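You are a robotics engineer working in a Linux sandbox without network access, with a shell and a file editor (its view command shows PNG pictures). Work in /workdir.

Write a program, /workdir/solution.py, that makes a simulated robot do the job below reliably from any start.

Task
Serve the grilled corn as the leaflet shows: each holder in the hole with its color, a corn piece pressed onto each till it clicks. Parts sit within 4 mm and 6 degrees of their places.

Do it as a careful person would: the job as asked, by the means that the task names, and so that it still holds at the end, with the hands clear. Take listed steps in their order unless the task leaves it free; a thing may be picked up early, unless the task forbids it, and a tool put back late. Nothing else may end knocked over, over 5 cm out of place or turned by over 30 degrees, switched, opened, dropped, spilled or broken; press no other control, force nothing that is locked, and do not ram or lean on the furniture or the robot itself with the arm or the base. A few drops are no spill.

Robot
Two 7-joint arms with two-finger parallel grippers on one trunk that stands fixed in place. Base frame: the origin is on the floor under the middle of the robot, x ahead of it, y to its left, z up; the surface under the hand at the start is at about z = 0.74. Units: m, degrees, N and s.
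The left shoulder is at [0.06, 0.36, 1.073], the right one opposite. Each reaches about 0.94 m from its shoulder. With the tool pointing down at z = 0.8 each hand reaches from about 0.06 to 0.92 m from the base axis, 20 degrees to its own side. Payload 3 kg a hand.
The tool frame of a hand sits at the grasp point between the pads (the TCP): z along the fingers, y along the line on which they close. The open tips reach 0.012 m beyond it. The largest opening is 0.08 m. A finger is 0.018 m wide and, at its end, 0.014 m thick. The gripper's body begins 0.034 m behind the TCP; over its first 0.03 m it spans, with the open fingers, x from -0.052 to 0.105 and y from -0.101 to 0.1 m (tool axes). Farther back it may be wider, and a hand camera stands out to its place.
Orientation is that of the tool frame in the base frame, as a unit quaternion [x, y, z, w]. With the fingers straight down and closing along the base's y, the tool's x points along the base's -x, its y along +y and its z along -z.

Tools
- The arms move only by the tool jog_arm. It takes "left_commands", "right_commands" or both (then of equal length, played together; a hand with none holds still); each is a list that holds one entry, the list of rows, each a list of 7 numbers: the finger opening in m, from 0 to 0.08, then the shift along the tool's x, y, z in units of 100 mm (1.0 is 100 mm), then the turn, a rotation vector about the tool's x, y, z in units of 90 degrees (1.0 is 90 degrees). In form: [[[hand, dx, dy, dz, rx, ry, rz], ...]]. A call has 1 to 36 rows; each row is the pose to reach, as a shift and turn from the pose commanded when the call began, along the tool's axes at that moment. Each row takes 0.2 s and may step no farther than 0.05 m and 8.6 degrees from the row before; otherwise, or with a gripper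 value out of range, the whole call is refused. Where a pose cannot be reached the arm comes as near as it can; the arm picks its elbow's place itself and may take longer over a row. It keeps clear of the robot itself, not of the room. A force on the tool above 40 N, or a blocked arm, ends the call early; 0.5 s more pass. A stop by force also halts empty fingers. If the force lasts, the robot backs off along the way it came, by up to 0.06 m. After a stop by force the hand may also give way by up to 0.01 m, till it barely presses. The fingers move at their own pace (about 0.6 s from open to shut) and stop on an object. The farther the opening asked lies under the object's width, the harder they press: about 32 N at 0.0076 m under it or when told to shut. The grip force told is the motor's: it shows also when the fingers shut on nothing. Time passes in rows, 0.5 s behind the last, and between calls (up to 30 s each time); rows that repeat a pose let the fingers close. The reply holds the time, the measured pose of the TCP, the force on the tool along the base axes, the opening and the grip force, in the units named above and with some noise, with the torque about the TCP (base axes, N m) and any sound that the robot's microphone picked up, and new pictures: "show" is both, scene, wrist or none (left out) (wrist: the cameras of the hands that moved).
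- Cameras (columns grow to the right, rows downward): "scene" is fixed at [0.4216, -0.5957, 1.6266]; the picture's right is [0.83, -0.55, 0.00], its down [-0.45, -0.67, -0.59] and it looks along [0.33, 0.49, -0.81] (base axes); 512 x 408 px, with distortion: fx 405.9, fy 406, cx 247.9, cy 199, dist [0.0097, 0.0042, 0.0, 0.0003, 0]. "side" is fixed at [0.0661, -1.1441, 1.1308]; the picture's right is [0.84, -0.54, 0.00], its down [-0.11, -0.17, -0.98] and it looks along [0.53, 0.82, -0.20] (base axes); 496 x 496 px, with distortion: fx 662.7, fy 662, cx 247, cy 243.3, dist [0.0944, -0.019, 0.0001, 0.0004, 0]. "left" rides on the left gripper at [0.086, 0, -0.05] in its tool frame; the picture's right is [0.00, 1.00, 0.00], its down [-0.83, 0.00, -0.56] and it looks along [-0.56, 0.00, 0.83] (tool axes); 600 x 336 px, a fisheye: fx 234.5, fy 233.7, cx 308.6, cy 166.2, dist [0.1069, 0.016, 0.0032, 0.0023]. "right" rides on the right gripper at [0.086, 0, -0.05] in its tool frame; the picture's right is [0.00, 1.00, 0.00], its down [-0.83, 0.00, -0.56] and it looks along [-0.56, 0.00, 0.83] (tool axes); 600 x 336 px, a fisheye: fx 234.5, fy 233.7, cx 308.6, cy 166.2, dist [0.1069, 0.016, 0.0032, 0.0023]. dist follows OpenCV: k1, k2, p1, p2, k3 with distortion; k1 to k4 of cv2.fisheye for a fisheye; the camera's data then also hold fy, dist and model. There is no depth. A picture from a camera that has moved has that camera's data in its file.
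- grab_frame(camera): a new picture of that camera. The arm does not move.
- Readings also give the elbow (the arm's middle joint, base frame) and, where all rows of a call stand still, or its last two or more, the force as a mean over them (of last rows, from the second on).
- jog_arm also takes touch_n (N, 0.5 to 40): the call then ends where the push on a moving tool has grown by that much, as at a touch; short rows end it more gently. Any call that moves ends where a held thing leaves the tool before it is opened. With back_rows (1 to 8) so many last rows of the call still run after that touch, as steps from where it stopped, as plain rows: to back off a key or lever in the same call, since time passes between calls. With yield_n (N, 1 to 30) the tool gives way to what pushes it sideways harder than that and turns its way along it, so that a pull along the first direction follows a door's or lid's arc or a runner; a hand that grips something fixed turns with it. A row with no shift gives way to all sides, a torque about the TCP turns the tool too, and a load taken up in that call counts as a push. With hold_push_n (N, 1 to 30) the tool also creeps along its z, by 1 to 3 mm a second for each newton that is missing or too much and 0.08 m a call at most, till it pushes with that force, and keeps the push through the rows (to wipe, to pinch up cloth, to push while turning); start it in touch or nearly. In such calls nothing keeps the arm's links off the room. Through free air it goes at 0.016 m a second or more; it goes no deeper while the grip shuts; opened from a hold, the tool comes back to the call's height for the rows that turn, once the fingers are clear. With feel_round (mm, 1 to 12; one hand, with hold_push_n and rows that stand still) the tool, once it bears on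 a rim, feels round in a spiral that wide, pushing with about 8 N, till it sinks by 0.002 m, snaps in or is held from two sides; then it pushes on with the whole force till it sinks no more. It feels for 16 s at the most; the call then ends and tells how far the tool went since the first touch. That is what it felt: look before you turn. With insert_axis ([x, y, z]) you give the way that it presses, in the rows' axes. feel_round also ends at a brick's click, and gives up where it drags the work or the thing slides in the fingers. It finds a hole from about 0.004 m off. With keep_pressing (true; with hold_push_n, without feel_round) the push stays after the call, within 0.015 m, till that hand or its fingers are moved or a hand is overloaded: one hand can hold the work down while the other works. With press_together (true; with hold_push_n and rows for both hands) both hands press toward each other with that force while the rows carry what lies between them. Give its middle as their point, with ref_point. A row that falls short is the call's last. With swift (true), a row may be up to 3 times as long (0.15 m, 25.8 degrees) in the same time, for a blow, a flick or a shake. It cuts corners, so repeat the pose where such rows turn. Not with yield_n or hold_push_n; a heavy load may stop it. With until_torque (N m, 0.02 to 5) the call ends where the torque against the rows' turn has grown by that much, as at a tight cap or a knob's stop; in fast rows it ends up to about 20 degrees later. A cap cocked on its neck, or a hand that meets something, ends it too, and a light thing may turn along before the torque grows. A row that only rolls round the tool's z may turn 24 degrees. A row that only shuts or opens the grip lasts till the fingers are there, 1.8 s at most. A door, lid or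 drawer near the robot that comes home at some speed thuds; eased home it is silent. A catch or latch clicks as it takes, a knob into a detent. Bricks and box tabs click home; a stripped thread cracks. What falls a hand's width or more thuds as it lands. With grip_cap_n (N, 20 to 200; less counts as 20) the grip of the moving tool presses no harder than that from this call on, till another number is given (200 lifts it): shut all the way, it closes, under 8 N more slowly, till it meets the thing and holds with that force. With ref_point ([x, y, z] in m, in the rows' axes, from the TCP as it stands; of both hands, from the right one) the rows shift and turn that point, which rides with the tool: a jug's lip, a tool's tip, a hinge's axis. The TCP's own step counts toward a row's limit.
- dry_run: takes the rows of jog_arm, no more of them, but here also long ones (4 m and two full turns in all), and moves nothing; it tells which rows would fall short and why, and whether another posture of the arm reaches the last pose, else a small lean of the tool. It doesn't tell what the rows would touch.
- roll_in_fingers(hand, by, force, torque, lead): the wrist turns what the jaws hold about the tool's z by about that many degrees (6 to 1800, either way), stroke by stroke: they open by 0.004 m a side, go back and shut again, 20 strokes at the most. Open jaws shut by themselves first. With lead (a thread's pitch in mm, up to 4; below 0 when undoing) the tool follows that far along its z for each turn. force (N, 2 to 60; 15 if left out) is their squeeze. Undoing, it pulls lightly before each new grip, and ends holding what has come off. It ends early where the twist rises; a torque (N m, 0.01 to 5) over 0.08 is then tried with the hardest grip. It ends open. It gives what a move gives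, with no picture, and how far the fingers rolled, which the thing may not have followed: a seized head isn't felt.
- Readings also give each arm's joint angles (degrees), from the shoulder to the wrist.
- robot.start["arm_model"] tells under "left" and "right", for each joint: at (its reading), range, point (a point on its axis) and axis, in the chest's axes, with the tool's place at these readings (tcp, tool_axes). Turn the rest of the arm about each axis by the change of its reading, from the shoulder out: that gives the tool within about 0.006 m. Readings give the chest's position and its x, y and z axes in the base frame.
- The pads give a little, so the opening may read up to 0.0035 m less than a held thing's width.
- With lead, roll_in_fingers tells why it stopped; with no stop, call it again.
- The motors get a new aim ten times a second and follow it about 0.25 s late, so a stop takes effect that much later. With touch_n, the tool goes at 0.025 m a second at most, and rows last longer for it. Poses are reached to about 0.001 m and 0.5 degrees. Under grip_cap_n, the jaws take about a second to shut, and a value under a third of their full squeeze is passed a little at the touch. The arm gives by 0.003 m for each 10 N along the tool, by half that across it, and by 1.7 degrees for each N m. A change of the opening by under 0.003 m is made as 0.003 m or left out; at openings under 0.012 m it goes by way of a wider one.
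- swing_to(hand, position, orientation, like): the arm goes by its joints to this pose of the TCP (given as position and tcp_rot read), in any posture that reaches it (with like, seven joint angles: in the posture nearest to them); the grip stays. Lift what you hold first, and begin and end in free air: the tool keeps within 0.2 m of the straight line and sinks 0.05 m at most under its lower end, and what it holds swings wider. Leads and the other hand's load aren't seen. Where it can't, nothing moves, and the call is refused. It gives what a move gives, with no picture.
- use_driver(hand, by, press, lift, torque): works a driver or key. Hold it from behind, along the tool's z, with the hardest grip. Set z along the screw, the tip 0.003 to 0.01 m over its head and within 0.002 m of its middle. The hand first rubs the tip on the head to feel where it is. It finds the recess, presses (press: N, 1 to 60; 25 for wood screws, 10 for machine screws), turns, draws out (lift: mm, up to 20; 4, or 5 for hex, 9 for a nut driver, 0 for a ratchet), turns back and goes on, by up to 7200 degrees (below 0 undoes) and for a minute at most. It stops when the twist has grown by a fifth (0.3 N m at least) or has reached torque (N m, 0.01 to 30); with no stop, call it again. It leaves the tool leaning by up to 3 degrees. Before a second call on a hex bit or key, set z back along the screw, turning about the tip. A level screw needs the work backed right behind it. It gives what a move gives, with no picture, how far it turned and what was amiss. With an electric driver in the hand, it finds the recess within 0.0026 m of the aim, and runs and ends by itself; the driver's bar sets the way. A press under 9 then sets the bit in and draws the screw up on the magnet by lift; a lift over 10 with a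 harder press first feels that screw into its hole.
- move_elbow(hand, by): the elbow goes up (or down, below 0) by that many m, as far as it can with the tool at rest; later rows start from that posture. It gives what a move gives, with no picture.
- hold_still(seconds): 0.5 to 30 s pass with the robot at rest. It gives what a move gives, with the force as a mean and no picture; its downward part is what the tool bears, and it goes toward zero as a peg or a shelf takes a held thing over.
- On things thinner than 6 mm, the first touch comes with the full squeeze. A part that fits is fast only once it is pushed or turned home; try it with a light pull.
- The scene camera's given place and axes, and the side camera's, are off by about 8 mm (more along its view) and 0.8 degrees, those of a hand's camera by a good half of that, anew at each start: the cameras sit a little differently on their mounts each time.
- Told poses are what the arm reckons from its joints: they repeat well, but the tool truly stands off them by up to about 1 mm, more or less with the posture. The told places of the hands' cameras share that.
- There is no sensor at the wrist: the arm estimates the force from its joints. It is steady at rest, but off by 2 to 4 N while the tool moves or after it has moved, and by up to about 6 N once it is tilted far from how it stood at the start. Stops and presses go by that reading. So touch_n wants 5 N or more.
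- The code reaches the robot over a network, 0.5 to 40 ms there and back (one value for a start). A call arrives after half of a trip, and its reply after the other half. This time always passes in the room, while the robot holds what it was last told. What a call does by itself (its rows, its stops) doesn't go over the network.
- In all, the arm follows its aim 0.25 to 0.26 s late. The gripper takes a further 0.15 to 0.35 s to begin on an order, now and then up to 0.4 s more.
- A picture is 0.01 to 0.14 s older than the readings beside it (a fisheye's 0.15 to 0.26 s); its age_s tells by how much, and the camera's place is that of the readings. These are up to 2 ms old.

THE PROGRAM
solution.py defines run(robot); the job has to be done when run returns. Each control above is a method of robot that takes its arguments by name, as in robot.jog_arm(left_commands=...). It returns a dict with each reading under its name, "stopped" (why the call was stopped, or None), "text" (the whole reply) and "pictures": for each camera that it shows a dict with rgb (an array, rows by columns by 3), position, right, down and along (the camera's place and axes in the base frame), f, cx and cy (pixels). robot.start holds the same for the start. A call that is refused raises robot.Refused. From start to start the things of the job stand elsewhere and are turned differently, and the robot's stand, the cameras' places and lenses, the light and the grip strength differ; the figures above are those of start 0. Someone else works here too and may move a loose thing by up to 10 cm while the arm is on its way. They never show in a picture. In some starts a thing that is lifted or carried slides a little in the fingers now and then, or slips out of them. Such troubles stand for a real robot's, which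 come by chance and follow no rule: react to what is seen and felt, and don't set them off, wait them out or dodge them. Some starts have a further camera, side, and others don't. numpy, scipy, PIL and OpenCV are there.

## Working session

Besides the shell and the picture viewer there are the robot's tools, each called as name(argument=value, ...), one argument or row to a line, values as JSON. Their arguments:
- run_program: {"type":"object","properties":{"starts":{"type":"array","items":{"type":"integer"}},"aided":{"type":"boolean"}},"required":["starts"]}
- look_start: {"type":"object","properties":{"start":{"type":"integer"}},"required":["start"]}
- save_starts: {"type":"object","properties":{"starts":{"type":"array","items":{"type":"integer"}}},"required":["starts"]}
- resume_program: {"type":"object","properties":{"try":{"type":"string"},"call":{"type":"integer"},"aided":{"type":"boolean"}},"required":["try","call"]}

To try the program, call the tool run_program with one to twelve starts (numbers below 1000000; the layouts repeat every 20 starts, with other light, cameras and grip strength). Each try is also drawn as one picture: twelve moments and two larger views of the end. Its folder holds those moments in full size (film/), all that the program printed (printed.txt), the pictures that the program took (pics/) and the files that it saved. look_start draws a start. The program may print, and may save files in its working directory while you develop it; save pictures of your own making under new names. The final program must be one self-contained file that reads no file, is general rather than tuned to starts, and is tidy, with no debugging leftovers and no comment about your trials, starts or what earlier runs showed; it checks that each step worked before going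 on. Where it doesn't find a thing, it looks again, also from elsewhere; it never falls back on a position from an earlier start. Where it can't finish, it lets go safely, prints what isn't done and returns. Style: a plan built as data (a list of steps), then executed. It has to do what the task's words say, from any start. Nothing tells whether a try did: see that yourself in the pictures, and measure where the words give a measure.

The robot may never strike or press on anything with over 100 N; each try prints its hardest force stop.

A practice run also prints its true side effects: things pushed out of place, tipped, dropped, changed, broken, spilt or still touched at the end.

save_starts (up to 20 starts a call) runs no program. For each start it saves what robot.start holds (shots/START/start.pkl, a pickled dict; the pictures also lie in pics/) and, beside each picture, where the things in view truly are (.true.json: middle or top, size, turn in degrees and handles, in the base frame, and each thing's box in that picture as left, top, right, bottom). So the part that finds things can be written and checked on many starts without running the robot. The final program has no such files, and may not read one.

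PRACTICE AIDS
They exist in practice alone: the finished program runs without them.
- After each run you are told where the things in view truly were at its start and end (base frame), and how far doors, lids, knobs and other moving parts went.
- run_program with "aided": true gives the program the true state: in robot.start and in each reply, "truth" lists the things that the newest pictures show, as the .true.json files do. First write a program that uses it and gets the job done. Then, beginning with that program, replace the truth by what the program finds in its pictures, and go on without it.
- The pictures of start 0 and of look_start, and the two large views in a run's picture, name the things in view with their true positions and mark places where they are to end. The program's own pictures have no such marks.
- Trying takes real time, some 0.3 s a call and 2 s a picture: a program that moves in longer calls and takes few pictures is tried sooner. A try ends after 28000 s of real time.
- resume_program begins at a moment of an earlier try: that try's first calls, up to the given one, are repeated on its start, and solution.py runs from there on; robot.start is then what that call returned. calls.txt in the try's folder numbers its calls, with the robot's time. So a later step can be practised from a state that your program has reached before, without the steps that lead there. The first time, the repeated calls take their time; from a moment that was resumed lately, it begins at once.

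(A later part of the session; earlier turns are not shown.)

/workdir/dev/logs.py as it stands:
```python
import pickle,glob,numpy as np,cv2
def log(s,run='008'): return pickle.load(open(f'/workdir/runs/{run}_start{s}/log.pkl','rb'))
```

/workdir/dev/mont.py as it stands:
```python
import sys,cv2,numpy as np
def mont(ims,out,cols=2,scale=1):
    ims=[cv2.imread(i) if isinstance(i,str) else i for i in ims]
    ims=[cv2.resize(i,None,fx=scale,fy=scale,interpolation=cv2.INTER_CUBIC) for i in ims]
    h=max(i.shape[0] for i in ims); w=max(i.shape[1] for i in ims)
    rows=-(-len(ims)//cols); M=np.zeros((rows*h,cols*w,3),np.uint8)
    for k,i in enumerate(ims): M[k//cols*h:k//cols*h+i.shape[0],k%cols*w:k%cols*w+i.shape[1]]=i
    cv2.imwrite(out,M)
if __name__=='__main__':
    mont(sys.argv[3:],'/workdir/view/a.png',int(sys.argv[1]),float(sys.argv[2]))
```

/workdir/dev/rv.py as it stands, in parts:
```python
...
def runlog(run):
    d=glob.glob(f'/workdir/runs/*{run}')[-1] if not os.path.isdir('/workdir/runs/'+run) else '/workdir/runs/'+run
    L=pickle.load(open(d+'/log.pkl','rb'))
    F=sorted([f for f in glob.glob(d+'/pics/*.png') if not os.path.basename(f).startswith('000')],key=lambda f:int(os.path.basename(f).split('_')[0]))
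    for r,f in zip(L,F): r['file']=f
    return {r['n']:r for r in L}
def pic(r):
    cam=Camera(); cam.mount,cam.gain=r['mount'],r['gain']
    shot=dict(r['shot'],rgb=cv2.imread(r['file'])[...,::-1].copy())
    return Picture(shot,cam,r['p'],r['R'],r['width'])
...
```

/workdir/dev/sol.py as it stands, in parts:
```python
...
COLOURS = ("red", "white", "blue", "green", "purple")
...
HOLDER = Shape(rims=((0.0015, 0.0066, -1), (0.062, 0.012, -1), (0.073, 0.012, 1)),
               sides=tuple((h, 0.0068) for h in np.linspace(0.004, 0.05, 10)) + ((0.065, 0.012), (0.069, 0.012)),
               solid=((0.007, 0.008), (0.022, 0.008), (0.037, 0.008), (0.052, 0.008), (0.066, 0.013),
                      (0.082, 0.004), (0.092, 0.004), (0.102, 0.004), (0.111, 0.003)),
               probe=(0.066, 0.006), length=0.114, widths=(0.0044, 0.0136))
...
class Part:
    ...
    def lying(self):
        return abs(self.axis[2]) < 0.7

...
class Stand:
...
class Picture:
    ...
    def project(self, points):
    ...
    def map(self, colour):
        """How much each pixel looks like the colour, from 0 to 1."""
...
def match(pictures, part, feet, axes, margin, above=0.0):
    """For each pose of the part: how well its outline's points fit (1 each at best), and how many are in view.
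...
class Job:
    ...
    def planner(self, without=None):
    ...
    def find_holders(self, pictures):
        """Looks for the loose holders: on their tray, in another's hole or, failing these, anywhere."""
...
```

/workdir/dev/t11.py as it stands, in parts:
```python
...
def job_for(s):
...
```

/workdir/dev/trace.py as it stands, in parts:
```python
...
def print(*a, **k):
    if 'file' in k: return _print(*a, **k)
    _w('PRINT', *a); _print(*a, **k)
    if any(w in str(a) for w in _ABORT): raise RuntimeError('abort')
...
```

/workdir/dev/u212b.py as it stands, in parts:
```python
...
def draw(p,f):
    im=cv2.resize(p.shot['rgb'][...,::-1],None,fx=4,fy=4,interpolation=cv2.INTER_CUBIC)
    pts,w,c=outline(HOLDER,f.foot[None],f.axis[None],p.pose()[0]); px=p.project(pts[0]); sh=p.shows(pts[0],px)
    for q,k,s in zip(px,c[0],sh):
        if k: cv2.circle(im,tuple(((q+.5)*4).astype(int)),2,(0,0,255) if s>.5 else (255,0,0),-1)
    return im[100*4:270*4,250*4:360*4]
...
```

```bash
cd /workdir; cat dev/mc.py; echo -----; cat dev/mc2.py; echo ----; cat dev/sol.py; grep -nE "^(42[4-9]|43[0-4]) " runs/033_start0/joints.txt; grep -E "#(8[2-9]|9[0-9]|10[0-3]) " runs/033_start3/trace.txt; grep -E "^(8[2-9]|9[0-9]|10[0-3]) " runs/033_start3/joints.txt
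```

```text
from ev import *
import t11
from multiprocessing import Pool
def make(seed):
    rng=np.random.default_rng(seed); s=seed%20; job=t11.job_for(s); job.planner()
    for p in job.loose:
        if p.shape is CORN: job.far=max(job.far,p.middle[0]+.035)
    holes=job.holes_for(HOLDER); k=rng.integers(5)
    for h in holes[:k]: job.done[HOLDER].add(h)
    job.loose=[p for p in job.loose if p.shape is CORN or p.colour not in holes[:k]]
    h=holes[k]; old=[p for p in job.loose if p.colour==h][0]; job.loose.remove(old)
    H=[p.foot for p in t11.job_for(s).loose if p.shape is HOLDER]; tc=np.mean(H,0); ty=heading_of(H[0]-tc)+45
    pl=job.planner()
    for _ in range(500):
        c=old.foot+rng.uniform(0.1,1)*(job.stand.hole(h)-old.foot)+rng.normal(0,.03,3)
        def floor(q):
            l=abs((q-tc)@turn(UP,ty)); return STAND_TOP if job.stand.covers(q) else TRAY_FLOOR if max(l[:2])<.1 else TABLE
        hd=rng.uniform(0,360); z=floor(c); part=Part(HOLDER,h,*resting(HOLDER,at_height(c,z),hd),.9)
        if floor(part.foot)!=z or floor(part.at(.07))!=z or (z<.78 and floor(part.at(.114))>.78): continue
        B=part.balls(); d=np.linalg.norm(B[:,None,:3]-pl.balls[:,:3],axis=-1)-B[:,3:]-pl.balls[:,3]
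        if d.min()>-.003 and B[:,0].max()<pl.far: break
    job.loose.append(part); return job,part,holes,k
def case(seed):
    job,part,holes,k=make(seed); h=holes[k]; hd=heading_of(part.axis); t0=time.time()
    loc=(part.middle-job.stand.centre)@turn(UP,job.stand.yaw); gap=np.hypot(max(abs(loc[0])-.155,0),max(abs(loc[1])-.06,0))
    o=t11.play(job,HOLDER,h)
    if 'FAIL' in o or 'LOOP' in o:
        for g in holes[k+1:]: t11.play(job,HOLDER,g)
        o+=' // '+t11.play(job,HOLDER,h)
    return seed,'k%d %s hd%.0f gap%.0f rel%.0f'%(k,(part.middle*1e3).round(),hd,gap*1e3,(hd-job.stand.yaw+90)%180-90),o,time.time()-t0
if __name__=='__main__':
    a,b=map(int,sys.argv[1:3]); R=[]
    with Pool(2) as p:
        for r in p.imap(case,range(a,b)):
            R.append(r)
            if 'FAIL' in r[2] or 'LOOP' in r[2] or len(sys.argv)>3: print(*r[:3],'%.0fs'%r[3],flush=True)
    print('first',sum('//' not in r[2] for r in R),'second',sum('//' in r[2] and r[2].endswith(';') for r in R),'of',len(R),'legs',Counter(r[2].count('(') for r in R),'time',np.percentile([r[3] for r in R],[50,90,100]))
-----
from mc import *
import sol
FAM={}
for lean in (-41,65):
    for sh in (.002,.006): FAM['spike',lean,sh,0]=spike_grip(lean,sh)
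for h in (.028,.045,.1):
    for lean in (-115,-90,-65,65,90,115):
        for skew in (0,-20,20,-40,40,-55,55):
            if skew==0 or abs(lean)==90: FAM[h,lean,.008,skew]=Grip.at(h,lean,.008+.002*(abs(lean)!=90))
def feas(job,part):
    pl=job.planner(part); out=[]
    for (h,lean,sh,skew),g in FAM.items():
        p=part; ok=True
        if skew:
            pv=part.at(h); R=turn(UP,skew); p=replace(part,foot=pv+R@(part.foot-pv),axis=R@part.axis)
            B=p.balls(); ok=(np.linalg.norm(B[:,None,:3]-pl.balls[:,:3],axis=-1)-B[:,3:]-pl.balls[:,3]).min()>-.003
        sol.OPEN_TO_PICK[HOLDER]=0.03+abs(skew)/2250
        out.append(ok and any(pl.seek_pose(a,p,g,True) for a in job.arms))
    return out
def one(seed):
    job,part,holes,k=make(seed); a=feas(job,part)
    job.loose=[p for p in job.loose if p is part or p.shape is CORN]; job.done[HOLDER]=set(holes)-{holes[k]}
    return a,feas(job,part),part.middle[2],k
if __name__=='__main__':
    with Pool(2) as p: R=p.map(one,range(400))
    pickle.dump((list(FAM),R),open('mc2.pkl','wb'))
    K=list(FAM); A=np.array([r[0] for r in R]); B=np.array([r[1] for r in R]); Z=np.array([r[2] for r in R]); U=A|B
    print('any first',A.any(1).mean(),'either',U.any(1).mean(),'by floor',[(z,int((abs(Z-z)<.001).sum()),round(U[abs(Z-z)<.001].any(1).mean(),2)) for z in (.7513,.7553,.7983)])
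    noskew=np.array([k[3]==0 for k in K]); print('no skew',U[:,noskew].any(1).mean())
    left=np.ones(len(R),bool)
    for _ in range(14):
        i=U[left].sum(0).argmax(); left&=~U[:,i]; print(K[i],'%.2f'%(1-left.mean()))
    print([(i,R[i][3],round(Z[i]*1e3)) for i in np.flatnonzero(~U.any(1))])
----
"""Serve grilled corn: each holder in the hole of its colour, then a corn piece clicked onto each.

The hand cameras find everything. They are first calibrated on the coloured rings of the stand.
Lengths are in m and angles in degrees, in the robot's base frame unless a name says otherwise.
"""
import copy
import itertools
import math
from collections import Counter
from dataclasses import dataclass, replace
from functools import cached_property

import cv2
import numpy as np
from scipy.optimize import least_squares, linear_sum_assignment
from scipy.spatial.transform import Rotation

UP = np.array([0.0, 0.0, 1.0])
TABLE = 0.74
TRAY_FLOOR, TRAY_RIM, SOCKET_TOP = TABLE + 0.004, TABLE + 0.011, TABLE + 0.024
STAND_LENGTH, STAND_WIDTH, STAND_TOP = 0.31, 0.12, TABLE + 0.047
HOLES = np.array([[-0.12, 0.025, 0], [-0.06, -0.025, 0], [0, 0.025, 0], [0.06, -0.025, 0], [0.12, 0.025, 0]])
HOLE_DEPTH = 0.032
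HEAD_TOP = 0.074    # where a corn piece sits on a holder, over the holder's bottom end
COLOURS = ("red", "white", "blue", "green", "purple")
WORK_AREA = ((0.33, 0.92), (-0.72, 0.72))


class Trouble(Exception):
    """Something did not go as expected; the step may be tried again."""


class Slip(Trouble):
    """The held part is no longer between the fingers."""


# ---------------------------------------------------------------- geometry

def unit(v):
    return v / (np.linalg.norm(v, axis=-1, keepdims=True) + 1e-12)


def dot(a, b):
    return np.sum(a * b, axis=-1, keepdims=True)


def turn(axis, degrees):
    """The rotation matrix about a unit axis."""
    x, y, z = map(float, axis)
    c, s = math.cos(math.radians(degrees)), math.sin(math.radians(degrees))
    k = 1 - c
    return np.array([[k * x * x + c, k * x * y - s * z, k * x * z + s * y],
                     [k * x * y + s * z, k * y * y + c, k * y * z - s * x],
                     [k * x * z - s * y, k * y * z + s * x, k * z * z + c]])


def level(heading):
    """Horizontal unit vector(s) of a heading."""
    a = np.radians(heading)
    return np.stack([np.cos(a), np.sin(a), np.zeros_like(a)], -1)


def heading_of(v):
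    return np.degrees(np.arctan2(v[1], v[0]))


def angle_between(a, b):
    return np.degrees(np.arccos(np.clip(np.dot(a, b), -1, 1)))


def at_height(point, z):
    return np.array([point[0], point[1], z])


def apart(a, b):
    """Horizontal distance."""
    return float(np.hypot(a[0] - b[0], a[1] - b[1]))


def tool_axes(yaw, pitch=0.0):
    """Fingers down; at yaw 0 the camera is on the robot's side; a positive pitch raises the camera."""
    return turn(UP, yaw) @ turn((0, 1, 0), 180 + pitch)


@dataclass(frozen=True)
class Shape:
    """A turned body. Heights count along its axis from the bottom end."""
    rims: tuple       # (height, radius, +1 / -1 for a face that looks up / down, 0 for a flat ring)
    sides: tuple      # (height, radius) where the flanks are looked for
    solid: tuple      # (height, radius) of balls that fill the body
    probe: tuple      # (height, radius) of a place that is sure to show the body's colour
    length: float
    widths: tuple     # what the fingers may read when they hold it


RING = Shape(rims=((0, 0.019, 0), (0, -0.0075, 0)), sides=(), solid=(), probe=(0, 0.013), length=0, widths=())
HOLDER = Shape(rims=((0.0015, 0.0066, -1), (0.062, 0.012, -1), (0.073, 0.012, 1)),
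               sides=tuple((h, 0.0068) for h in np.linspace(0.004, 0.05, 10)) + ((0.065, 0.012), (0.069, 0.012)),
               solid=((0.007, 0.008), (0.022, 0.008), (0.037, 0.008), (0.052, 0.008), (0.066, 0.013),
                      (0.082, 0.004), (0.092, 0.004), (0.102, 0.004), (0.111, 0.003)),
               probe=(0.066, 0.006), length=0.114, widths=(0.0044, 0.0136))
HOLDER_IN_RING = replace(HOLDER, rims=((HOLE_DEPTH, 0.019, 0), *HOLDER.rims[1:]), sides=HOLDER.sides[-2:])
CORN = Shape(rims=((0, 0.023, -1), (0.072, 0.023, 1)),
             sides=tuple((h, 0.0235) for h in np.linspace(0.005, 0.067, 8)),
             solid=((0.016, 0.026), (0.036, 0.026), (0.052, 0.027)),
             probe=(0.036, 0.016), length=0.072, widths=(0.045, 0.049, 0.071))


@dataclass(eq=False)
class Part:
    shape: Shape
    colour: str
    foot: np.ndarray      # middle of the bottom end
    axis: np.ndarray      # from the bottom end to the top
    score: float = 0.0    # how well it matched the pictures, 1 at best
    end_known: bool = False    # for lying corn: whether it was seen which end has the bore

    def at(self, height):
        return self.foot + height * self.axis

    @property
    def middle(self):
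        return self.at(self.shape.length / 2)

    @property
    def lying(self):
        return abs(self.axis[2]) < 0.7

    @property
    def leaning(self):
        """Lying, or standing askew."""
        return abs(self.axis[2]) < 0.985

    def flipped(self):
        return replace(self, foot=self.at(self.shape.length), axis=-self.axis)

    def balls(self):
        return np.array([[*self.at(h), r] for h, r in self.shape.solid])


@dataclass
class Stand:
    centre: np.ndarray    # middle of the top face
    yaw: float
    colours: tuple = ()

    def place(self, points):
        return self.centre + points @ turn(UP, self.yaw).T

    def covers(self, points):
        local = np.abs((points - self.centre) @ turn(UP, self.yaw))
        return (local[..., 0] < STAND_LENGTH / 2) & (local[..., 1] < STAND_WIDTH / 2)

    def hole(self, colour):
        return self.place(HOLES[self.colours.index(colour)])

    def ring(self, colour):
        return Part(RING, colour, self.hole(colour), UP)

    def seat(self, shape, hole, colour):
        """A holder in the hole of one colour, or a corn piece on that holder."""
        return Part(shape, colour, self.hole(hole) + UP * (HEAD_TOP * (shape is CORN) - HOLE_DEPTH), UP)

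    def balls(self):
        x, y = np.meshgrid(np.linspace(-1, 1, 17) * (STAND_LENGTH / 2 - 0.007), np.linspace(-1, 1, 7) * (STAND_WIDTH / 2 - 0.007))
        return np.insert(self.place(np.stack([x.ravel(), y.ravel(), np.full(x.size, -0.011)], -1)), 3, 0.012, axis=1)


def hand_boxes(opening):
    """The hand as boxes (low corner, high corner) in the tool frame; the first four are the fingers."""
    w = opening / 2
    return np.array([[[-0.009, w, -0.012], [0.009, w + 0.014, 0.012]],
                     [[-0.009, -w - 0.014, -0.012], [0.009, -w, 0.012]],
                     [[-0.011, w, -0.034], [0.011, w + 0.027, -0.012]],
                     [[-0.011, -w - 0.027, -0.034], [0.011, -w, -0.012]],
                     [[-0.022, -0.102, -0.06], [0.022, 0.102, -0.034]],
                     [[-0.03, -0.104, -0.11], [0.03, 0.104, -0.06]],
                     [[-0.054, -0.025, -0.085], [-0.02, 0.025, -0.044]],
                     [[0.074, -0.015, -0.085], [0.112, 0.015, -0.048]],
                     [[0.03, -0.015, -0.1], [0.08, 0.015, -0.068]],
                     [[-0.046, -0.095, -0.15], [0.046, 0.095, -0.11]],
                     [[-0.06, -0.06, -0.29], [0.06, 0.06, -0.15]]])


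def box_corners(boxes):
    pick = np.array(list(itertools.product((0, 1), repeat=3)))
    return boxes[:, pick, np.arange(3)]


# ---------------------------------------------------------------- pictures

# Hue, its spread and the least saturation.
HUES = {"red": (358, 9, 0.43), "green": (128, 42, 0.25), "blue": (219, 17, 0.30), "purple": (282, 34, 0.18),
        "wood": (17, 8, 0.20), "yellow": (47, 10, 0.50), "lemon": (58, 12, 0.22)}


def ramp(x, low, high):
    return np.clip((x - low) / (high - low), 0, 1)


def with_round_holes_filled(found):
    contours, tree = cv2.findContours((found > 0.8).astype(np.uint8), cv2.RETR_CCOMP, cv2.CHAIN_APPROX_NONE)
    for i, contour in enumerate(contours):
        if tree[0, i, 3] >= 0 and cv2.contourArea(contour) > 0.8 * cv2.contourArea(cv2.convexHull(contour)):
            cv2.fillPoly(found, [contour], 1.0)
    return found


class Camera:
    """What is learnt about a hand camera: its colour cast, and how it truly sits on its mount."""

    def __init__(self):
        self.gain = None
        self.mount = np.zeros(6)    # shift (m) and turn (rad) in the camera's own axes

    def balance(self, rgb):
        """Scales the colours so that the grey table looks grey."""
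        rgb = rgb.astype(np.float32) / 255
        if self.gain is None:
            hsv = cv2.cvtColor(rgb, cv2.COLOR_RGB2HSV)
            self.gain = 0.65 / np.median(rgb[(hsv[..., 1] < 0.2) & (hsv[..., 2] > 0.3)], axis=0)
        return rgb * self.gain


class Picture:
    def __init__(self, shot, camera, tcp, axes, opening):
        self.shot, self.camera, self.tcp, self.axes, self.opening = shot, camera, tcp, axes, opening
        self.rgb = camera.balance(shot["rgb"])
        self.maps, self.stand = {}, None
        self.clear = self.unhidden()

    def pose(self):
        told = np.array([self.shot[k] for k in ("right", "down", "along")])
        mount = self.camera.mount
        return self.shot["position"] + mount[:3] @ told, cv2.Rodrigues(mount[3:])[0] @ told

    def project(self, points):
        position, axes = self.pose()
        local = (points - position) @ axes.T
        radius = np.hypot(local[..., 0], local[..., 1]) + 1e-9
        angle = np.arctan2(radius, local[..., 2])
        bent = angle * np.polyval([*self.shot["dist"][3::-1], 1.0], angle * angle)
        scale = (bent / radius)[..., None] * [self.shot["f"], self.shot["fy"]]
        return local[..., :2] * scale + [self.shot["cx"], self.shot["cy"]]

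    def unhidden(self):
        """1 where the picture shows the room, 0 outside the lens and on the hand's own fingers."""
        mask = np.zeros(self.rgb.shape[:2], np.uint8)
        cv2.circle(mask, (round(self.shot["cx"]), round(self.shot["cy"])), round(1.2 * self.shot["f"]), 1, -1)
        for corners in box_corners(hand_boxes(self.opening)[:4]):
            pixels = self.project(self.tcp + corners @ self.axes.T)
            cv2.fillConvexPoly(mask, cv2.convexHull(pixels.round().astype(np.int32)), 0)
        mask[-25:] = 0
        return cv2.erode(mask, np.ones((5, 5)), borderValue=0).astype(np.float32)

    def without(self, parts, stand=None):
        """The picture with these parts, and with what lies behind the stand, left out of all matches."""
        rest = copy.copy(self)
        rest.clear, rest.stand = self.clear.copy(), stand
        for ball in (ball for part in parts for ball in part.balls()):
            points = ball[:3] + ball[3] * np.concatenate([level(np.arange(0, 360, 30)), [UP, -UP]])
            cv2.fillConvexPoly(rest.clear, cv2.convexHull(self.project(points).round().astype(np.int32)), 0)
        return rest

    def map(self, colour):
        """How much each pixel looks like the colour, from 0 to 1."""
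        if colour not in self.maps:
            rgb = cv2.GaussianBlur(self.rgb, (0, 0), 0.6)
            hue, saturation, value = cv2.split(cv2.cvtColor(rgb, cv2.COLOR_RGB2HSV))
< truncated lines 342-1432 >
...routes * part.end_known + [(END_GRIPS, [aside])]
        return next(filter(None, (planner.route(holds(grips), part, stages)[1] for grips, stages in routes)), None)

    def choose(self, shape, hole):
        """The next transfer towards filling the hole; parts that stand ready come first."""
        goal, parts = self.seat(shape, hole), self.parts_for(shape, hole)
        if not parts:
            raise Trouble(f"no {goal.colour} part is in sight")
        for part in sorted(parts, key=lambda p: (p.leaning or p.axis[2] < 0, apart(p.middle, goal.middle))):
            if part.lying and shape is CORN and not part.end_known:
                part = self.tell_ends(part)
            leg = self.next_leg(part, goal, hole)
            if leg:
                return leg
        raise Trouble(f"no way was found to the {hole} hole")

    def pick(self, transfer):
        """Takes the part if it is where the transfer expects it; if it is not, notes its new place."""
        note("transfer", transfer)
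        arm, part, shape = transfer.arm, transfer.part, transfer.part.shape
        self.tries[arm, transfer.grip] += 1
        arm.fingers(OPEN_TO_PICK[shape])
        self.travel(arm, transfer.pick.backed(LOOK_BACK[shape]))
        seen = self.sight(arm.look(), part)
        if apart(seen.middle, part.middle) > 0.006 or angle_between(seen.axis, part.axis) > 10:
            return
        pose = transfer.grip.pose(seen, transfer.pick.yaw)
        arm.move(pose.backed(LOOK_BACK[shape] - 0.01), within=0.001)
        arm.feel_towards(pose)
        picture = arm.look()
        there = seen if in_shadow(seen) else refine([picture.without([], self.stand)], seen, on_table(0.006), above=hidden_under(seen))
        note("there", picture, seen, there)
        if np.linalg.norm(arm.tcp - pose.tcp) > 0.003 or there.score < 0 or apart(there.middle, seen.middle) > 0.006:
            arm.move(pose.backed(LOOK_BACK[shape]))
            raise Trouble(f"the {part.colour} part is not between the fingers")
        arm.fingers(0.0)
        if all(abs(arm.width - width) > 0.003 for width in shape.widths):
            raise Trouble(f"the fingers closed to {arm.width:.4f} m on the {part.colour} part")
        self.loose.remove(seen)
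        grip = transfer.grip.shut_on(there if shape is CORN and not seen.lying else seen, arm.tcp, arm.axes)
        self.load = replace(transfer, part=seen, grip=grip, first_sight=(picture, there))
        self.lift()

    def lift(self):
        """Lifts the gripped part a little; if it slides in the fingers, it goes straight down again."""
        load, arm = self.load, self.load.arm
        grasp, gripped = arm.pose, arm.width
        arm.move(grasp.raised(0.04))
        slid = math.dist(self.sight_grip([arm.look()]).foot, load.grip.foot)
        if slid > 0.012 or arm.width < gripped - 0.003:
            self.set_down(arm, grasp, slid)
            self.leave(grasp)
            self.loose.append(load.part)
            raise Trouble("the part slid in the fingers and was put back")

    def leave(self, pose):
        """Opens the hand, which stands near the pose, and rises clear of the part."""
        arm, self.load = self.load.arm, None
        arm.release()
        arm.move(pose.raised(0.075))

    def held_in(self, picture):
        return self.load.grip.holding(self.load.part, picture.tcp, picture.axes)

    def sight_grip(self, pictures, knocked=False):
        """Checks that the part is still held, and measures how it sits in the fingers now."""
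        self.check_load()
        load = self.load
        if not -60 < load.grip.lean < 25:    # the fingers hide too much of it
            return load.grip
        fits = [holder_in_hand(picture, self.held_in(picture), knocked) if load.part.shape is HOLDER
                else corn_in_hand(picture, *load.first_sight) for picture in pictures]
        seen, picture = max(zip(fits, pictures), key=lambda pair: pair[0].score)
        note("held", picture, load, seen)
        return Grip.of(seen, picture.tcp, picture.axes) if seen.score > 0.55 else load.grip

    def deliver(self):
        """Brings the held part over its goal, measures both, and sets it in, on or down."""
        load, arm, shape, hole = self.load, self.load.arm, self.load.part.shape, self.load.hole
        goal = self.seat(shape, hole) if hole else load.goal
        if apart(goal.middle, load.goal.middle) > 0.012:
            option = self.planner().best_pose(arm, goal, load.grip, picking=False)
            if option is None:
                raise Trouble("the place is out of reach with this grip")
            load.goal, load.place = goal, option[1]
        self.travel(arm, load.grip.pose(goal, load.place.yaw).raised(0.085 if hole else 0.045))
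        picture = arm.look()
        load.grip = self.sight_grip([picture])
        if hole:
            place = self.sight_place(picture.without([self.held_in(picture)]), shape, hole)
            goal = replace(goal, foot=at_height(place, goal.foot[2]))
        pose = load.grip.pose(goal, load.place.yaw)
        if sunk(goal):
            self.insert_holder(arm, pose, sunk(goal))
        elif hole:
            self.press_corn(arm, pose)
        else:
            arm.lower(pose.raised(0.027), within=0.001)
            self.set_down(arm, pose)
        self.leave(pose)
        if not hole:
            self.loose.append(goal)
        elif self.sight_seated([arm.look()], shape, hole):
            self.done[shape].add(hole)
        else:
            raise Trouble("the part is not seen at its place")

    def sight_place(self, picture, shape, hole):
        """Where a close picture shows the empty hole for a holder, or the holder for a corn piece."""
        if shape is CORN:
            seen = self.sight_seated([picture], HOLDER, hole, 0.007)
        else:
            seen = refine([picture], self.stand.ring(hole), on_table(0.007))
            note("mark", picture, self.stand.ring(hole), seen)
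        if seen is None or (shape is HOLDER and seen.score < 0.6):
            raise Trouble("the place for the part is not where it was")
        return seen.foot

    def check_load(self):
        if self.load.arm.width < self.load.part.shape.widths[0] / 2:
            raise Slip("the part slipped out of the fingers")

    def insert_holder(self, arm, seated, depth):
        """Sinks the holder into its hole. It goes slowly past the rim, since a hard touch there swings it."""
        arm.lower(seated.raised(depth + 0.012), within=0.0005)
        if arm.feel_towards(seated.raised(depth - 0.01), force=6, step=0.0015):
            note("rim", arm, seated)
            arm.press_down(8, 3, feel_round=5)
            note("feel", arm, seated)
        else:
            arm.feel_towards(seated.raised(-0.008))
        note("insert", arm, seated)
        self.check_load()
        if arm.tcp[2] > seated.tcp[2] + depth - 0.012:
            raise Trouble("the holder did not go into the hole")

    def press_corn(self, arm, seated):
        arm.lower(seated.raised(HOLDER.length - HEAD_TOP + 0.012), within=0.001)
        clicks = arm.clicks
        arm.feel_towards(seated.raised(-0.01))
        note("touch", arm, seated)
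        if arm.tcp[2] > seated.tcp[2] + 0.02:
            raise Trouble("the corn piece missed the spike")
        for force in (22, 28, 32):
            if arm.clicks == clicks:
                arm.press_down(force, 9)
                note("press", arm, seated, arm.clicks - clicks)
        self.check_load()
        if arm.clicks == clicks:
            raise Trouble("the corn piece did not click")

    def set_down(self, arm, at_rest, slid=0.0):
        touched = arm.feel_towards(at_rest.raised(-0.012), force=6, step=0.0025)
        note("setdown", arm, at_rest, touched)
        self.check_load()
        if not touched or arm.tcp[2] > at_rest.tcp[2] + slid + 0.012:
            raise Trouble("the part did not come to rest")

    def put_back(self):
        """Returns the held part to where it was picked up."""
        self.load.goal, self.load.place, self.load.hole = self.load.part, self.load.pick, None
        self.deliver()

    def back_off(self):
        """After trouble: empty hands open, and all hands rise clear."""
        for arm in self.arms:
            if arm.opening == 0 and not self.holds(arm):
                arm.release()
            arm.rise()

    def let_go(self):
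        """Lowers a part that is still held until it touches, where there is the most room, and leaves it there."""
        load, arm, planner = self.load, self.load.arm, self.planner()
        poses = [replace(load.pick, tcp=spot + 0.16 * UP) for spot in self.free_spots(load.part, load.part)]
        poses = [pose for pose in poses if planner.allows(arm, pose)] or [load.pick.raised(0.08)]
        self.travel(arm, max(poses, key=lambda pose: min(apart(pose.tcp, ball) for ball in planner.balls)))
        arm.feel_towards(arm.pose.at_height(TABLE), force=6)
        arm.release()
        self.load = None
        arm.rise()

    def attempt(self, action, *arguments):
        """Runs an action and tells whether it worked; after trouble the hands are brought clear."""
        try:
            action(*arguments)
            return True
        except Trouble as trouble:
            print(f"{action.__name__.replace('_', ' ')}: {trouble}")
            if isinstance(trouble, Slip):
                self.load = None
            elif self.load:
                self.load.troubles += 1
            if action != self.back_off:
                self.attempt(self.back_off)
            return False

    # -- the steps of the plan

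    def fetch(self, shape, hole):
        self.pick(self.choose(shape, hole))

    def fill(self, shape, hole):
        """Brings a holder, or a corn piece, to one hole; after trouble it looks again and goes on."""
        if shape is CORN and hole not in self.done[HOLDER]:
            return
        troubles, worked = 0, True
        remedies = (self.deliver, self.deliver, self.deliver, self.put_back, self.let_go)
        self.tries.clear()
        for _ in range(MOST_ACTIONS):
            if hole in self.done[shape] or troubles == MOST_TROUBLES or sum(arm.bumps for arm in self.arms) >= MOST_BUMPS:
                break
            if not worked:
                worked = self.attempt(self.look_again, shape, hole)
                if worked and not self.load and not self.parts_for(shape, hole):
                    break
            elif not self.load:
                worked = self.attempt(self.fetch, shape, hole)
            else:
                worked = self.attempt(remedies[min(self.load.troubles, len(remedies) - 1)])
            troubles += not worked
        for action in (self.put_back, self.let_go):
            if self.load:
                self.attempt(action)

    def clear_hands(self):
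        for arm in self.arms:
            self.park(arm)

    def holes_for(self, shape):
        """The holes, those first that lie farthest from the arm on the side of the parts."""
        middle = np.mean([part.middle for part in self.loose if part.shape is shape] or [self.stand.centre], axis=0)
        shoulder = self.arms[int(middle[1] < 0)].shoulder
        return sorted(COLOURS, key=lambda hole: -apart(self.stand.hole(hole), shoulder))

    def report(self):
        missing = [f"the {hole} holder is not in its hole" for hole in COLOURS if hole not in self.done[HOLDER]]
        missing += [f"no corn piece is on the {hole} holder" for hole in COLOURS if hole not in self.done[CORN]]
        print("Not done: " + "; ".join(missing) if missing else "The corn is served.")


def note(*args):
    pass


def run(robot):
    job = Job(robot)
    plan = []
    if job.attempt(job.take_stock):
        for shape in (HOLDER, CORN):
            plan += 2 * [(job.fill, shape, hole) for hole in job.holes_for(shape)]    # the second round makes up for failures
    plan.append((job.clear_hands,))
    for action, *arguments in plan:
        job.attempt(action, *arguments)
    job.report()
426:424 r [683 -36 918] y43 p-0 [ 28  36   0  89   1  55 -16] [ 28 -24 128]
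427:425 r [683 -36 918] y43 p-0 [ 28  36   0  89   1  55 -16] [ 28 -24 128]
428:426 r [634 168 902] y2 p-20 [ 56  46 -14  81  -6  39  49] [ 24 -14 123]
429:427 r [634 168 902] y2 p-20 [ 45  46   0  80 -20  41  57] [ 26 -16 124]
430:428 r [634 168 828] y2 p-21 [ 46  53  -2  79 -22  35  59] [ 27 -15 120]
431:429 r [633 169 828] y2 p-21 [ 46  53  -2  79 -22  35  59] [ 27 -15 120]
432:430 r [636 170 820] y1 p-21 [ 46  54  -2  77 -21  35  59] [ 28 -14 119]
433:431 r [637 169 818] y1 p-20 [ 46  55  -2  77 -21  36  59] [ 28 -14 119]
434:432 r [658 169 766] y1 p-20 [ 44  64  -2  68 -21  35  58] [ 29 -14 114]
435:433 r [657 169 766] y1 p-20 [ 44  64  -2  68 -21  35  58] [ 29 -14 114]
436:434 r [632 168 827] y2 p-21 [ 46  53  -2  79 -21  35  59] [ 27 -14 120]
  175 #82   sight white@[638.  120.8 800.7] L158 sc 0.78 err [-1.  -0.2  1.7] tilt 85/84 shift [ 0.1 -0.4  0. ]
  180 #85   there white@[638.  120.8 800.7] L158 sc 0.78 err [-1.  -0.2  1.7] tilt 85/84 [0. 0. 0.]
  196 #97   setdown [ 0.3 -0.1  2.9] [-0.7, -2.4, 5.2] (True,)
  199 #99 TRANSFER left white lean 0 pick yaw -28 pitch 0 -> white [634.6 -32.  812.9] 
  204 #103   sight white@[515.4 130.4 797. ] sc 0.54 err [30.4 -7.6 45. ] tilt 85/0 shift [ 5.4 10.4  0. ]
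  204 #103 PRINT fetch: the white part is no longer where it was
82 l [574 146 879] y-21 p-19 [ 14  16   7 138 -12   7  11] [ 22  31 135]
83 l [578 145 869] y-22 p-19 [ 14  18   7 137 -13   6  10] [ 23  31 135]
84 l [596 138 814] y-22 p-19 [ 18  28   2 132 -14   1  13] [ 27  29 131]
85 l [596 138 813] y-22 p-19 [ 18  28   2 132 -14   1  13] [ 27  29 131]
86 l [596 138 813] y-22 p-19 [ 18  28   2 132 -14   1  13] [ 27  29 131]
87 l [595 138 853] y-22 p-19 [ 17  22   4 133 -14   6  12] [ 24  30 133]
88 l [596 138 853] y-22 p-19 [ 17  22   4 133 -14   6  12] [ 24  30 133]
89 l [595 138 984] y-22 p-19 [ 10   5  12 133  -3  23   3] [ 16  32 138]
90 l [595 138 983] y-22 p-19 [ 20   5   2 133  -1  23   2] [ 16  32 138]
91 l [517 117 984] y-28 p65 [ 26  46   2  68  -1 131   1] [ 31  23 123]
92 l [517 116 888] y-28 p65 [ 26  53   2  70  -1 122   1] [ 33  22 120]
93 l [517 116 888] y-28 p65 [ 26  53   2  70  -1 122   1] [ 33  22 120]
94 l [517 116 888] y-28 p65 [ 26  53   2  70  -1 122   2] [ 33  22 120]
95 l [516 116 870] y-28 p65 [ 26  55   2  70  -1 120   1] [ 33  22 119]
96 l [517 116 870] y-28 p65 [ 26  55   2  70  -1 120   1] [ 33  22 119]
97 l [517 116 846] y-28 p65 [ 26  58   2  69  -1 119   1] [ 34  22 117]
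98 l [517 116 846] y-28 p65 [ 26  58   2  69  -1 119   1] [ 34  22 117]
99 l [517 116 918] y-28 p65 [ 26  50   3  70  -1 124   1] [ 32  22 121]
100 l [517 116 918] y-28 p65 [ 26  50   3  70  -1 124   2] [ 32  22 121]
101 l [510 120 903] y-28 p0 [ 24   9   4 135  -1  36   1] [ 18  30 137]
102 l [510 120 897] y-28 p0 [ 24  10   4 135  -1  35   1] [ 18  30 137]
103 l [510 120 897] y-28 p0 [ 24  10   4 135  -1  35   1] [ 18  30 137]
```

```bash
cd /workdir; grep -hE "left the tool|slipped|slid in" -r runs/*/printed.txt | sort | uniq -c; for f in $(grep -lE "slipped" runs/*/trace.txt); do echo "== $f"; grep -E -A8 "!! the part slipped" $f | grep -E "slipped|L-?[0-9]+ sc" | grep -v "corn@" | head -4 | cut -c1-140; done 2>/dev/null | head -70
```

```text
      1 corn blue lift 133.7 rel [   4.2  -11.3 -190.2] 0 0.0 stopped in row 5 (right hand): the held thing left the tool; the commanded pose is now the measured one []
      1 corn purple lift 171.2 rel [   4.1    4.7 -144.3] 0 0.0 stopped in row 4 (right hand): the held thing left the tool; the commanded pose is now the measured one []
      1 corn red lift 93.3 rel [   1.1   14.7 -203.6] 0 0.0101 stopped in row 5 (right hand): the held thing left the tool; the commanded pose is now the measured one []
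     11 deliver: the part slipped out of the fingers
     13 fetch: the part slid in the fingers and was put back
     18 fetch: the part slipped out of the fingers
== runs/015_start40/trace.txt
  320 #197    !! the part slipped out of the fingers [ 788.5 -326.2  833.7]
  320 #197 PRINT fetch: the part slipped out of the fingers
== runs/015_start43/trace.txt
  492 #289    !! the part slipped out of the fingers [ 440.8 -237.4  808.8]
  492 #289 PRINT fetch: the part slipped out of the fingers
  610 #350    !! the part slipped out of the fingers [449.3 -58.2 831.6]
  610 #350 PRINT fetch: the part slipped out of the fingers
== runs/016_start34/trace.txt
  366 #216    !! the part slipped out of the fingers [ 674.1 -320.2  978.6]
  366 #216 PRINT deliver: the part slipped out of the fingers
== runs/016_start43/trace.txt
  472 #270    !! the part slipped out of the fingers [ 440.1 -237.2  912. ]
  472 #270 PRINT deliver: the part slipped out of the fingers
== runs/016_start53/trace.txt
  474 #270    !! the part slipped out of the fingers [ 598.7 -182.4  835.4]
  474 #270 PRINT deliver: the part slipped out of the fingers
== runs/016_start55/trace.txt
  411 #243    !! the part slipped out of the fingers [ 725.5 -394.3  999.8]
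  411 #243 PRINT deliver: the part slipped out of the fingers
== runs/019_start12/trace.txt
  981 #473    !! the part slipped out of the fingers [ 480.1 -409.8  867.5]
  981 #473 PRINT deliver: the part slipped out of the fingers
== runs/020_start60/trace.txt
  482 #274    !! the part slipped out of the fingers [ 784.4 -455.8  835. ]
  482 #274 PRINT fetch: the part slipped out of the fingers
== runs/020_start63/trace.txt
  524 #292    !! the part slipped out of the fingers [449.6 -88.2 831.5]
  524 #292 PRINT fetch: the part slipped out of the fingers
== runs/020_start65/trace.txt
  480 #259    !! the part slipped out of the fingers [ 721.  -348.5  807.1]
  480 #259 PRINT fetch: the part slipped out of the fingers
== runs/021_start13/trace.txt
  648 #355    !! the part slipped out of the fingers [ 554.  -382.4  808.7]
  648 #355 PRINT fetch: the part slipped out of the fingers
== runs/021_start19/trace.txt
  558 #314    !! the part slipped out of the fingers [ 696.7 -314.2  833.6]
  558 #314 PRINT fetch: the part slipped out of the fingers
== runs/021_start8/trace.txt
  785 #433    !! the part slipped out of the fingers [ 486.2 -426.2  868.5]
  785 #433 PRINT deliver: the part slipped out of the fingers
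== runs/028_start111/trace.txt
  500 #296    !! the part slipped out of the fingers [ 514.  -178.8  831.5]
  500 #296 PRINT fetch: the part slipped out of the fingers
```

```bash
cd /workdir/dev; cat ev.py | head -60; cat t11.py; cat crop.py
```

```text
import sys,time,pickle,numpy as np,cv2
np.set_printoptions(suppress=True,precision=2,linewidth=200)
import glob,os
src=''.join(open(f).read() for f in sorted(glob.glob('/workdir/src/*.py')))
open('/workdir/dev/sol.py','w').write(src)
sys.path.insert(0,'/workdir/dev')
from sol import *
from logs import log
from mont import mont
STARTS=[1,2,4,5,9,13,16,18]
def pics(L,side,tag,cam): return [Picture(l['pic'],cam,l['p'],l['R'],l['width']) for l in L if l['side']==side and l['tag'].startswith(tag)]
def tru(L,name):
    T={}
    for l in L:
        for t in l['truth']:
            if name in t['name']:
                if not any(np.linalg.norm(np.array(k)-t['centre'])<.02 for k in T): T[tuple(t['centre'])]=t
    return list(T.values())
def draw(pic,parts,scale=2):
    im=cv2.resize(np.clip(pic.rgb*255*(0.5+0.5*pic.clear[...,None]),0,255).astype(np.uint8),None,fx=scale,fy=scale,interpolation=cv2.INTER_CUBIC)[...,::-1].copy()
    for p in parts:
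        P,w,c=outline(p.shape,p.foot[None],p.axis[None],pic.pose()[0])
        for u in pic.project(P[0][c[0]]):
            if np.abs(u).max()<2000: cv2.circle(im,tuple(((u+.5)*scale-.5).round().astype(int)),1,(255,0,255) if p.colour not in('purple','red') else (0,255,255),-1)
    return im
from ev import *
import json
def job_for(s):
    class R: start=pickle.load(open(f'../shots/{s}/start.pkl','rb'))
    T={}
    for f in glob.glob(f'../shots/{s}/pics/*.true.json'):
        J=json.load(open(f)); J=J if isinstance(J,list) else J.get('things',J)
        for t in J: T[(t['name'],tuple(t['centre']))]=t
    T=list(T.values()); job=Job(R)
    t=[t for t in T if 'stand' in t['name']][0]; job.stand=Stand(at_height(t['centre'],STAND_TOP),t['yaw'],COLOURS)
    for t in T:
        c=np.array(t['centre'])
        if 'holder' in t['name']: job.loose.append(Part(HOLDER,t['name'].split()[0],c-.057*UP,UP,.9))
        if 'piece' in t['name']: job.loose.append(Part(CORN,'corn',*resting(CORN,c,None if c[2]>.772 else t['yaw']),.9,True))
    job.bare[:]=1; job.flat[:]=1
    for t in T:
        if 'tray' in t['name'] or 'stand' in t['name'] or 'napkin' in t['name']:
            loc=(job.grid-t['centre'])@turn(UP,t.get('yaw',0)); h=(.155,.06) if 'stand' in t['name'] else (.11,.11)
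            job.bare[(abs(loc[...,0])<h[0])&(abs(loc[...,1])<h[1])]=0
    job.bare[job.grid[...,0]<.33]=0
    return job
def play(job,shape,hole):
    out=''
    for _ in range(5):
        t0=time.time()
        try: t=job.choose(shape,hole)
        except Trouble as e: return out+' FAIL'
        pl=t.place
        out+=f" {t.arm.side[0]}{t.grip.lean}({t.pick.yaw:.0f}>{pl.yaw:.0f})"+('' if time.time()-t0<5 else '[%.0fs]'%(time.time()-t0)); job.loose.remove(t.part)
        if t.hole==hole: job.done[shape].add(hole); return out+';'
        job.loose.append(replace(t.goal,end_known=True))
    return out+' LOOP'
if __name__=='__main__':
  for s in map(int,sys.argv[1:]):
    job=job_for(s); o=''; n=[sum(p.shape is x for p in job.loose) for x in (HOLDER,CORN)]
    for shape,holes in [(sh,job.holes_for(sh)) for sh in (HOLDER,CORN)]:
        for h in holes: o+=play(job,shape,h)
        o+=' |'
    print(s,' '.join(x for x in o.replace('|','').split(';') if x.count('(')>1),flush=True)
from rv import *
# crop.py RUN cols half scale n...   crops around the last noted part
L=runlog(sys.argv[1]); half=int(sys.argv[3]); s=float(sys.argv[4]); ims=[]
for n in sys.argv[5:]:
    r=L[int(n)]; P=pic(r); ps=parts(r); im=draw(P,ps,s)
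    u=P.project(ps[-1].middle) if ps else np.array([300,168])
    im=cv2.getRectSubPix(im,(int(2*half*s),int(2*half*s)),(float(u[0]*s),float(u[1]*s)))
    cv2.putText(im,n,(5,20),0,.7,(255,255,255),2); ims.append(im)
mont(ims,'../view/a.png',int(sys.argv[2]),1)
```

```bash
cd /workdir/dev; cat > lv.py <<'EOF'
# lv.py RUN colour a b cols half scale : crops round the true holder in pictures of calls a..b
from rv import *
def truelying(r,col):
    t=[t for t in r['truth'] if col+' corn' in t['name']]
    return t[0] if t else None
if __name__=='__main__':
    L=runlog(sys.argv[1]); col=sys.argv[2]; a,b,cols,half=map(int,sys.argv[3:7]); s=float(sys.argv[7]); ims=[]
    for n,r in L.items():
        t=truelying(r,col)
        if a<=n<=b and t:
            P=pic(r); u=P.project(np.array(t['centre']))
            if not(20<u[0]<580 and 10<u[1]<300): continue
            im=draw(P,[],s); im=cv2.getRectSubPix(im,(int(2*half*s),int(2*half*s)),(float(u[0]*s),float(u[1]*s)))
            cv2.putText(im,str(n),(5,20),0,.7,(255,255,0),2); ims.append(im)
    print(len(ims),t); mont(ims[:cols*2],'../view/a.png',cols,1)
EOF
python3 lv.py 033_start3 red 206 243 5 40 3; cp ../view/a.png ../view/b.png; python3 lv.py 033_start2 white 202 254 5 40 3;  cp ../view/a.png ../view/c.png; python3 lv.py 033_start5 white 166 250 5 40 3; python3 -c "
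import cv2,numpy as np
I=[cv2.imread('../view/%s.png'%x) for x in 'bca']; w=max(i.shape[1] for i in I)
cv2.imwrite('../view/a.png',np.vstack([cv2.copyMakeBorder(i,0,6,0,w-i.shape[1],0) for i in I]))"
```

```text
12 {'name': 'red corn holder', 'centre': [0.66, 0.2, 0.751], 'size': [0.024, 0.024, 0.114], 'yaw': -92.0, 'tilt': 85, 'foot_top_z': [0.733, 0.77]}
18 {'name': 'white corn holder', 'centre': [0.643, 0.094, 0.752], 'size': [0.024, 0.024, 0.114], 'yaw': -101.0, 'tilt': 85, 'foot_top_z': [0.73, 0.773]}
29 {'name': 'white corn holder', 'centre': [0.779, 0.186, 0.752], 'size': [0.024, 0.024, 0.114], 'yaw': -104.0, 'tilt': 85, 'foot_top_z': [0.73, 0.773]}
```

View /workdir/view/a.png

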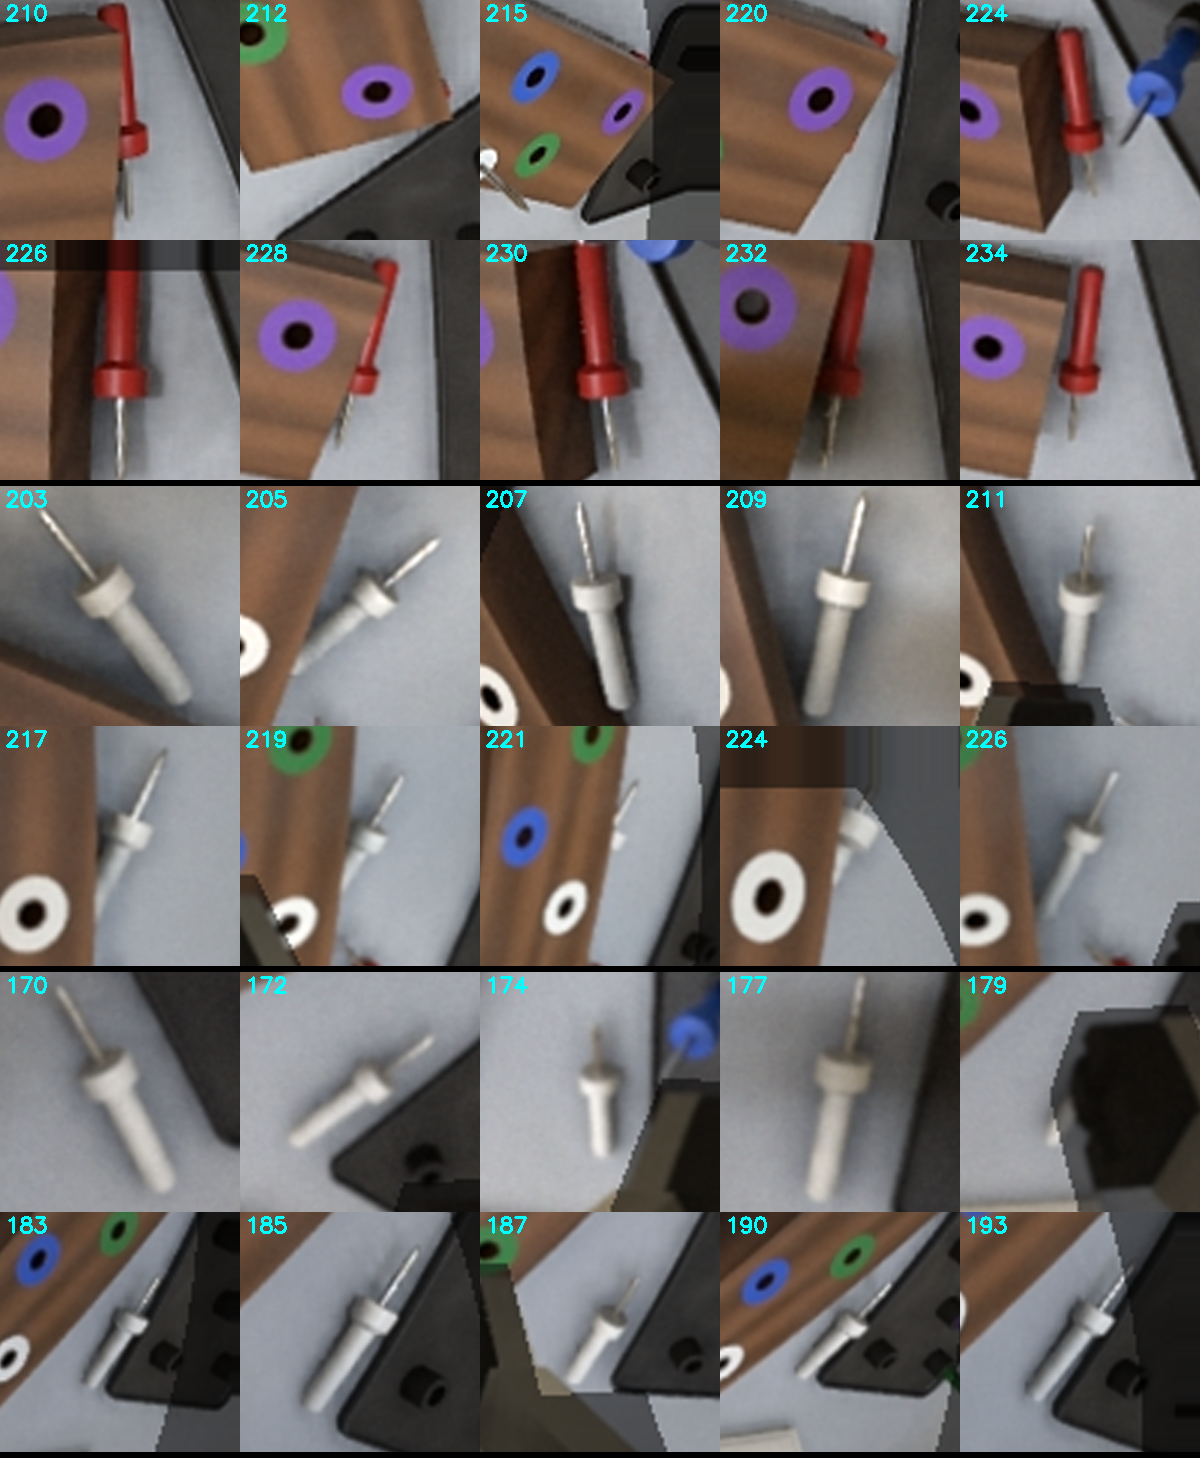

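```bash
cd /workdir/dev; cat > fh.py <<'EOF'
# offline test of find_holders on recorded looks with a lying holder
from rv import *
import re,t11
from multiprocessing import Pool
def cases(pattern):
    out=[]
    for d in sorted(glob.glob(f'/workdir/runs/{pattern}')):
        if not os.path.exists(d+'/log.pkl'): continue
        last=0; seen=Counter()
        for line in open(d+'/trace.txt'):
            m=re.match(r'\s*\d+ #(\d+) (PRINT|again)(.*)',line)
            if not m: continue
            if m[2]=='PRINT': last=int(m[1]); continue
            v=re.findall(r'-?\d+\.?\d*',m[3]); out.append((os.path.basename(d),last,int(m[1]),np.array(v[:3],float)/1e3,float(v[3])))
    return out
_L={}
def load(c,most=8):
    run,a,b,centre,yaw=c
    if run not in _L: _L.clear(); _L[run]=runlog(run)
    R=[r for n,r in _L[run].items() if a<n<=b][:most]
    T={}
    for r in R:
        for t in r['truth']:
            if 'holder' in t['name']: T[t['name'].split()[0]]=t
    return R,T
def one(c):
    R,T=load(c); lying={k:t for k,t in T.items() if t.get('tilt',0)>30}
    if not lying: return []
    job=t11.job_for(int(c[0].split('start')[1])%20); job.stand=Stand(c[3],c[4],COLOURS); job.planner()
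    job.done[HOLDER]=set(COLOURS)-set(lying); P=[pic(r) for r in R]; t0=time.time()
    seated={k for k,t in T.items() if abs(t['centre'][2]-.812)<.002}
    job.find_holders(P); out=[]
    for k,t in lying.items():
        p=[p for p in job.loose if p.colour==k]; e=(p[0].middle-t['centre'])*1e3 if p else None
        out.append((c[0],c[2],k,np.round(t['centre'],3),e,p[0].score if p else 0,time.time()-t0))
    return out
if __name__=='__main__':
    C=[c for pat in sys.argv[1:] for c in cases(pat)]; n=Counter()
    with Pool(2) as p:
        for o in p.imap(one,C,3):
            for r in o:
                bad='MISS' if r[4] is None else 'BAD' if np.abs(r[4]).max()>4 else 'ok'; n[r[2]=='white',bad]+=1
                if bad!='ok' or r[5]<.65: print(bad,*r[:5],'%.2f %.0fs'%r[5:],flush=True)
    print(sorted(n.items()))
EOF
time OMP_NUM_THREADS=1 python3 fh.py '033_*' '029_*' 2>&1 | tail -60
```

```text
Still running in the background as job /tmp/bash_jobs.1000/15197aad66c1 (pid 11778).
```

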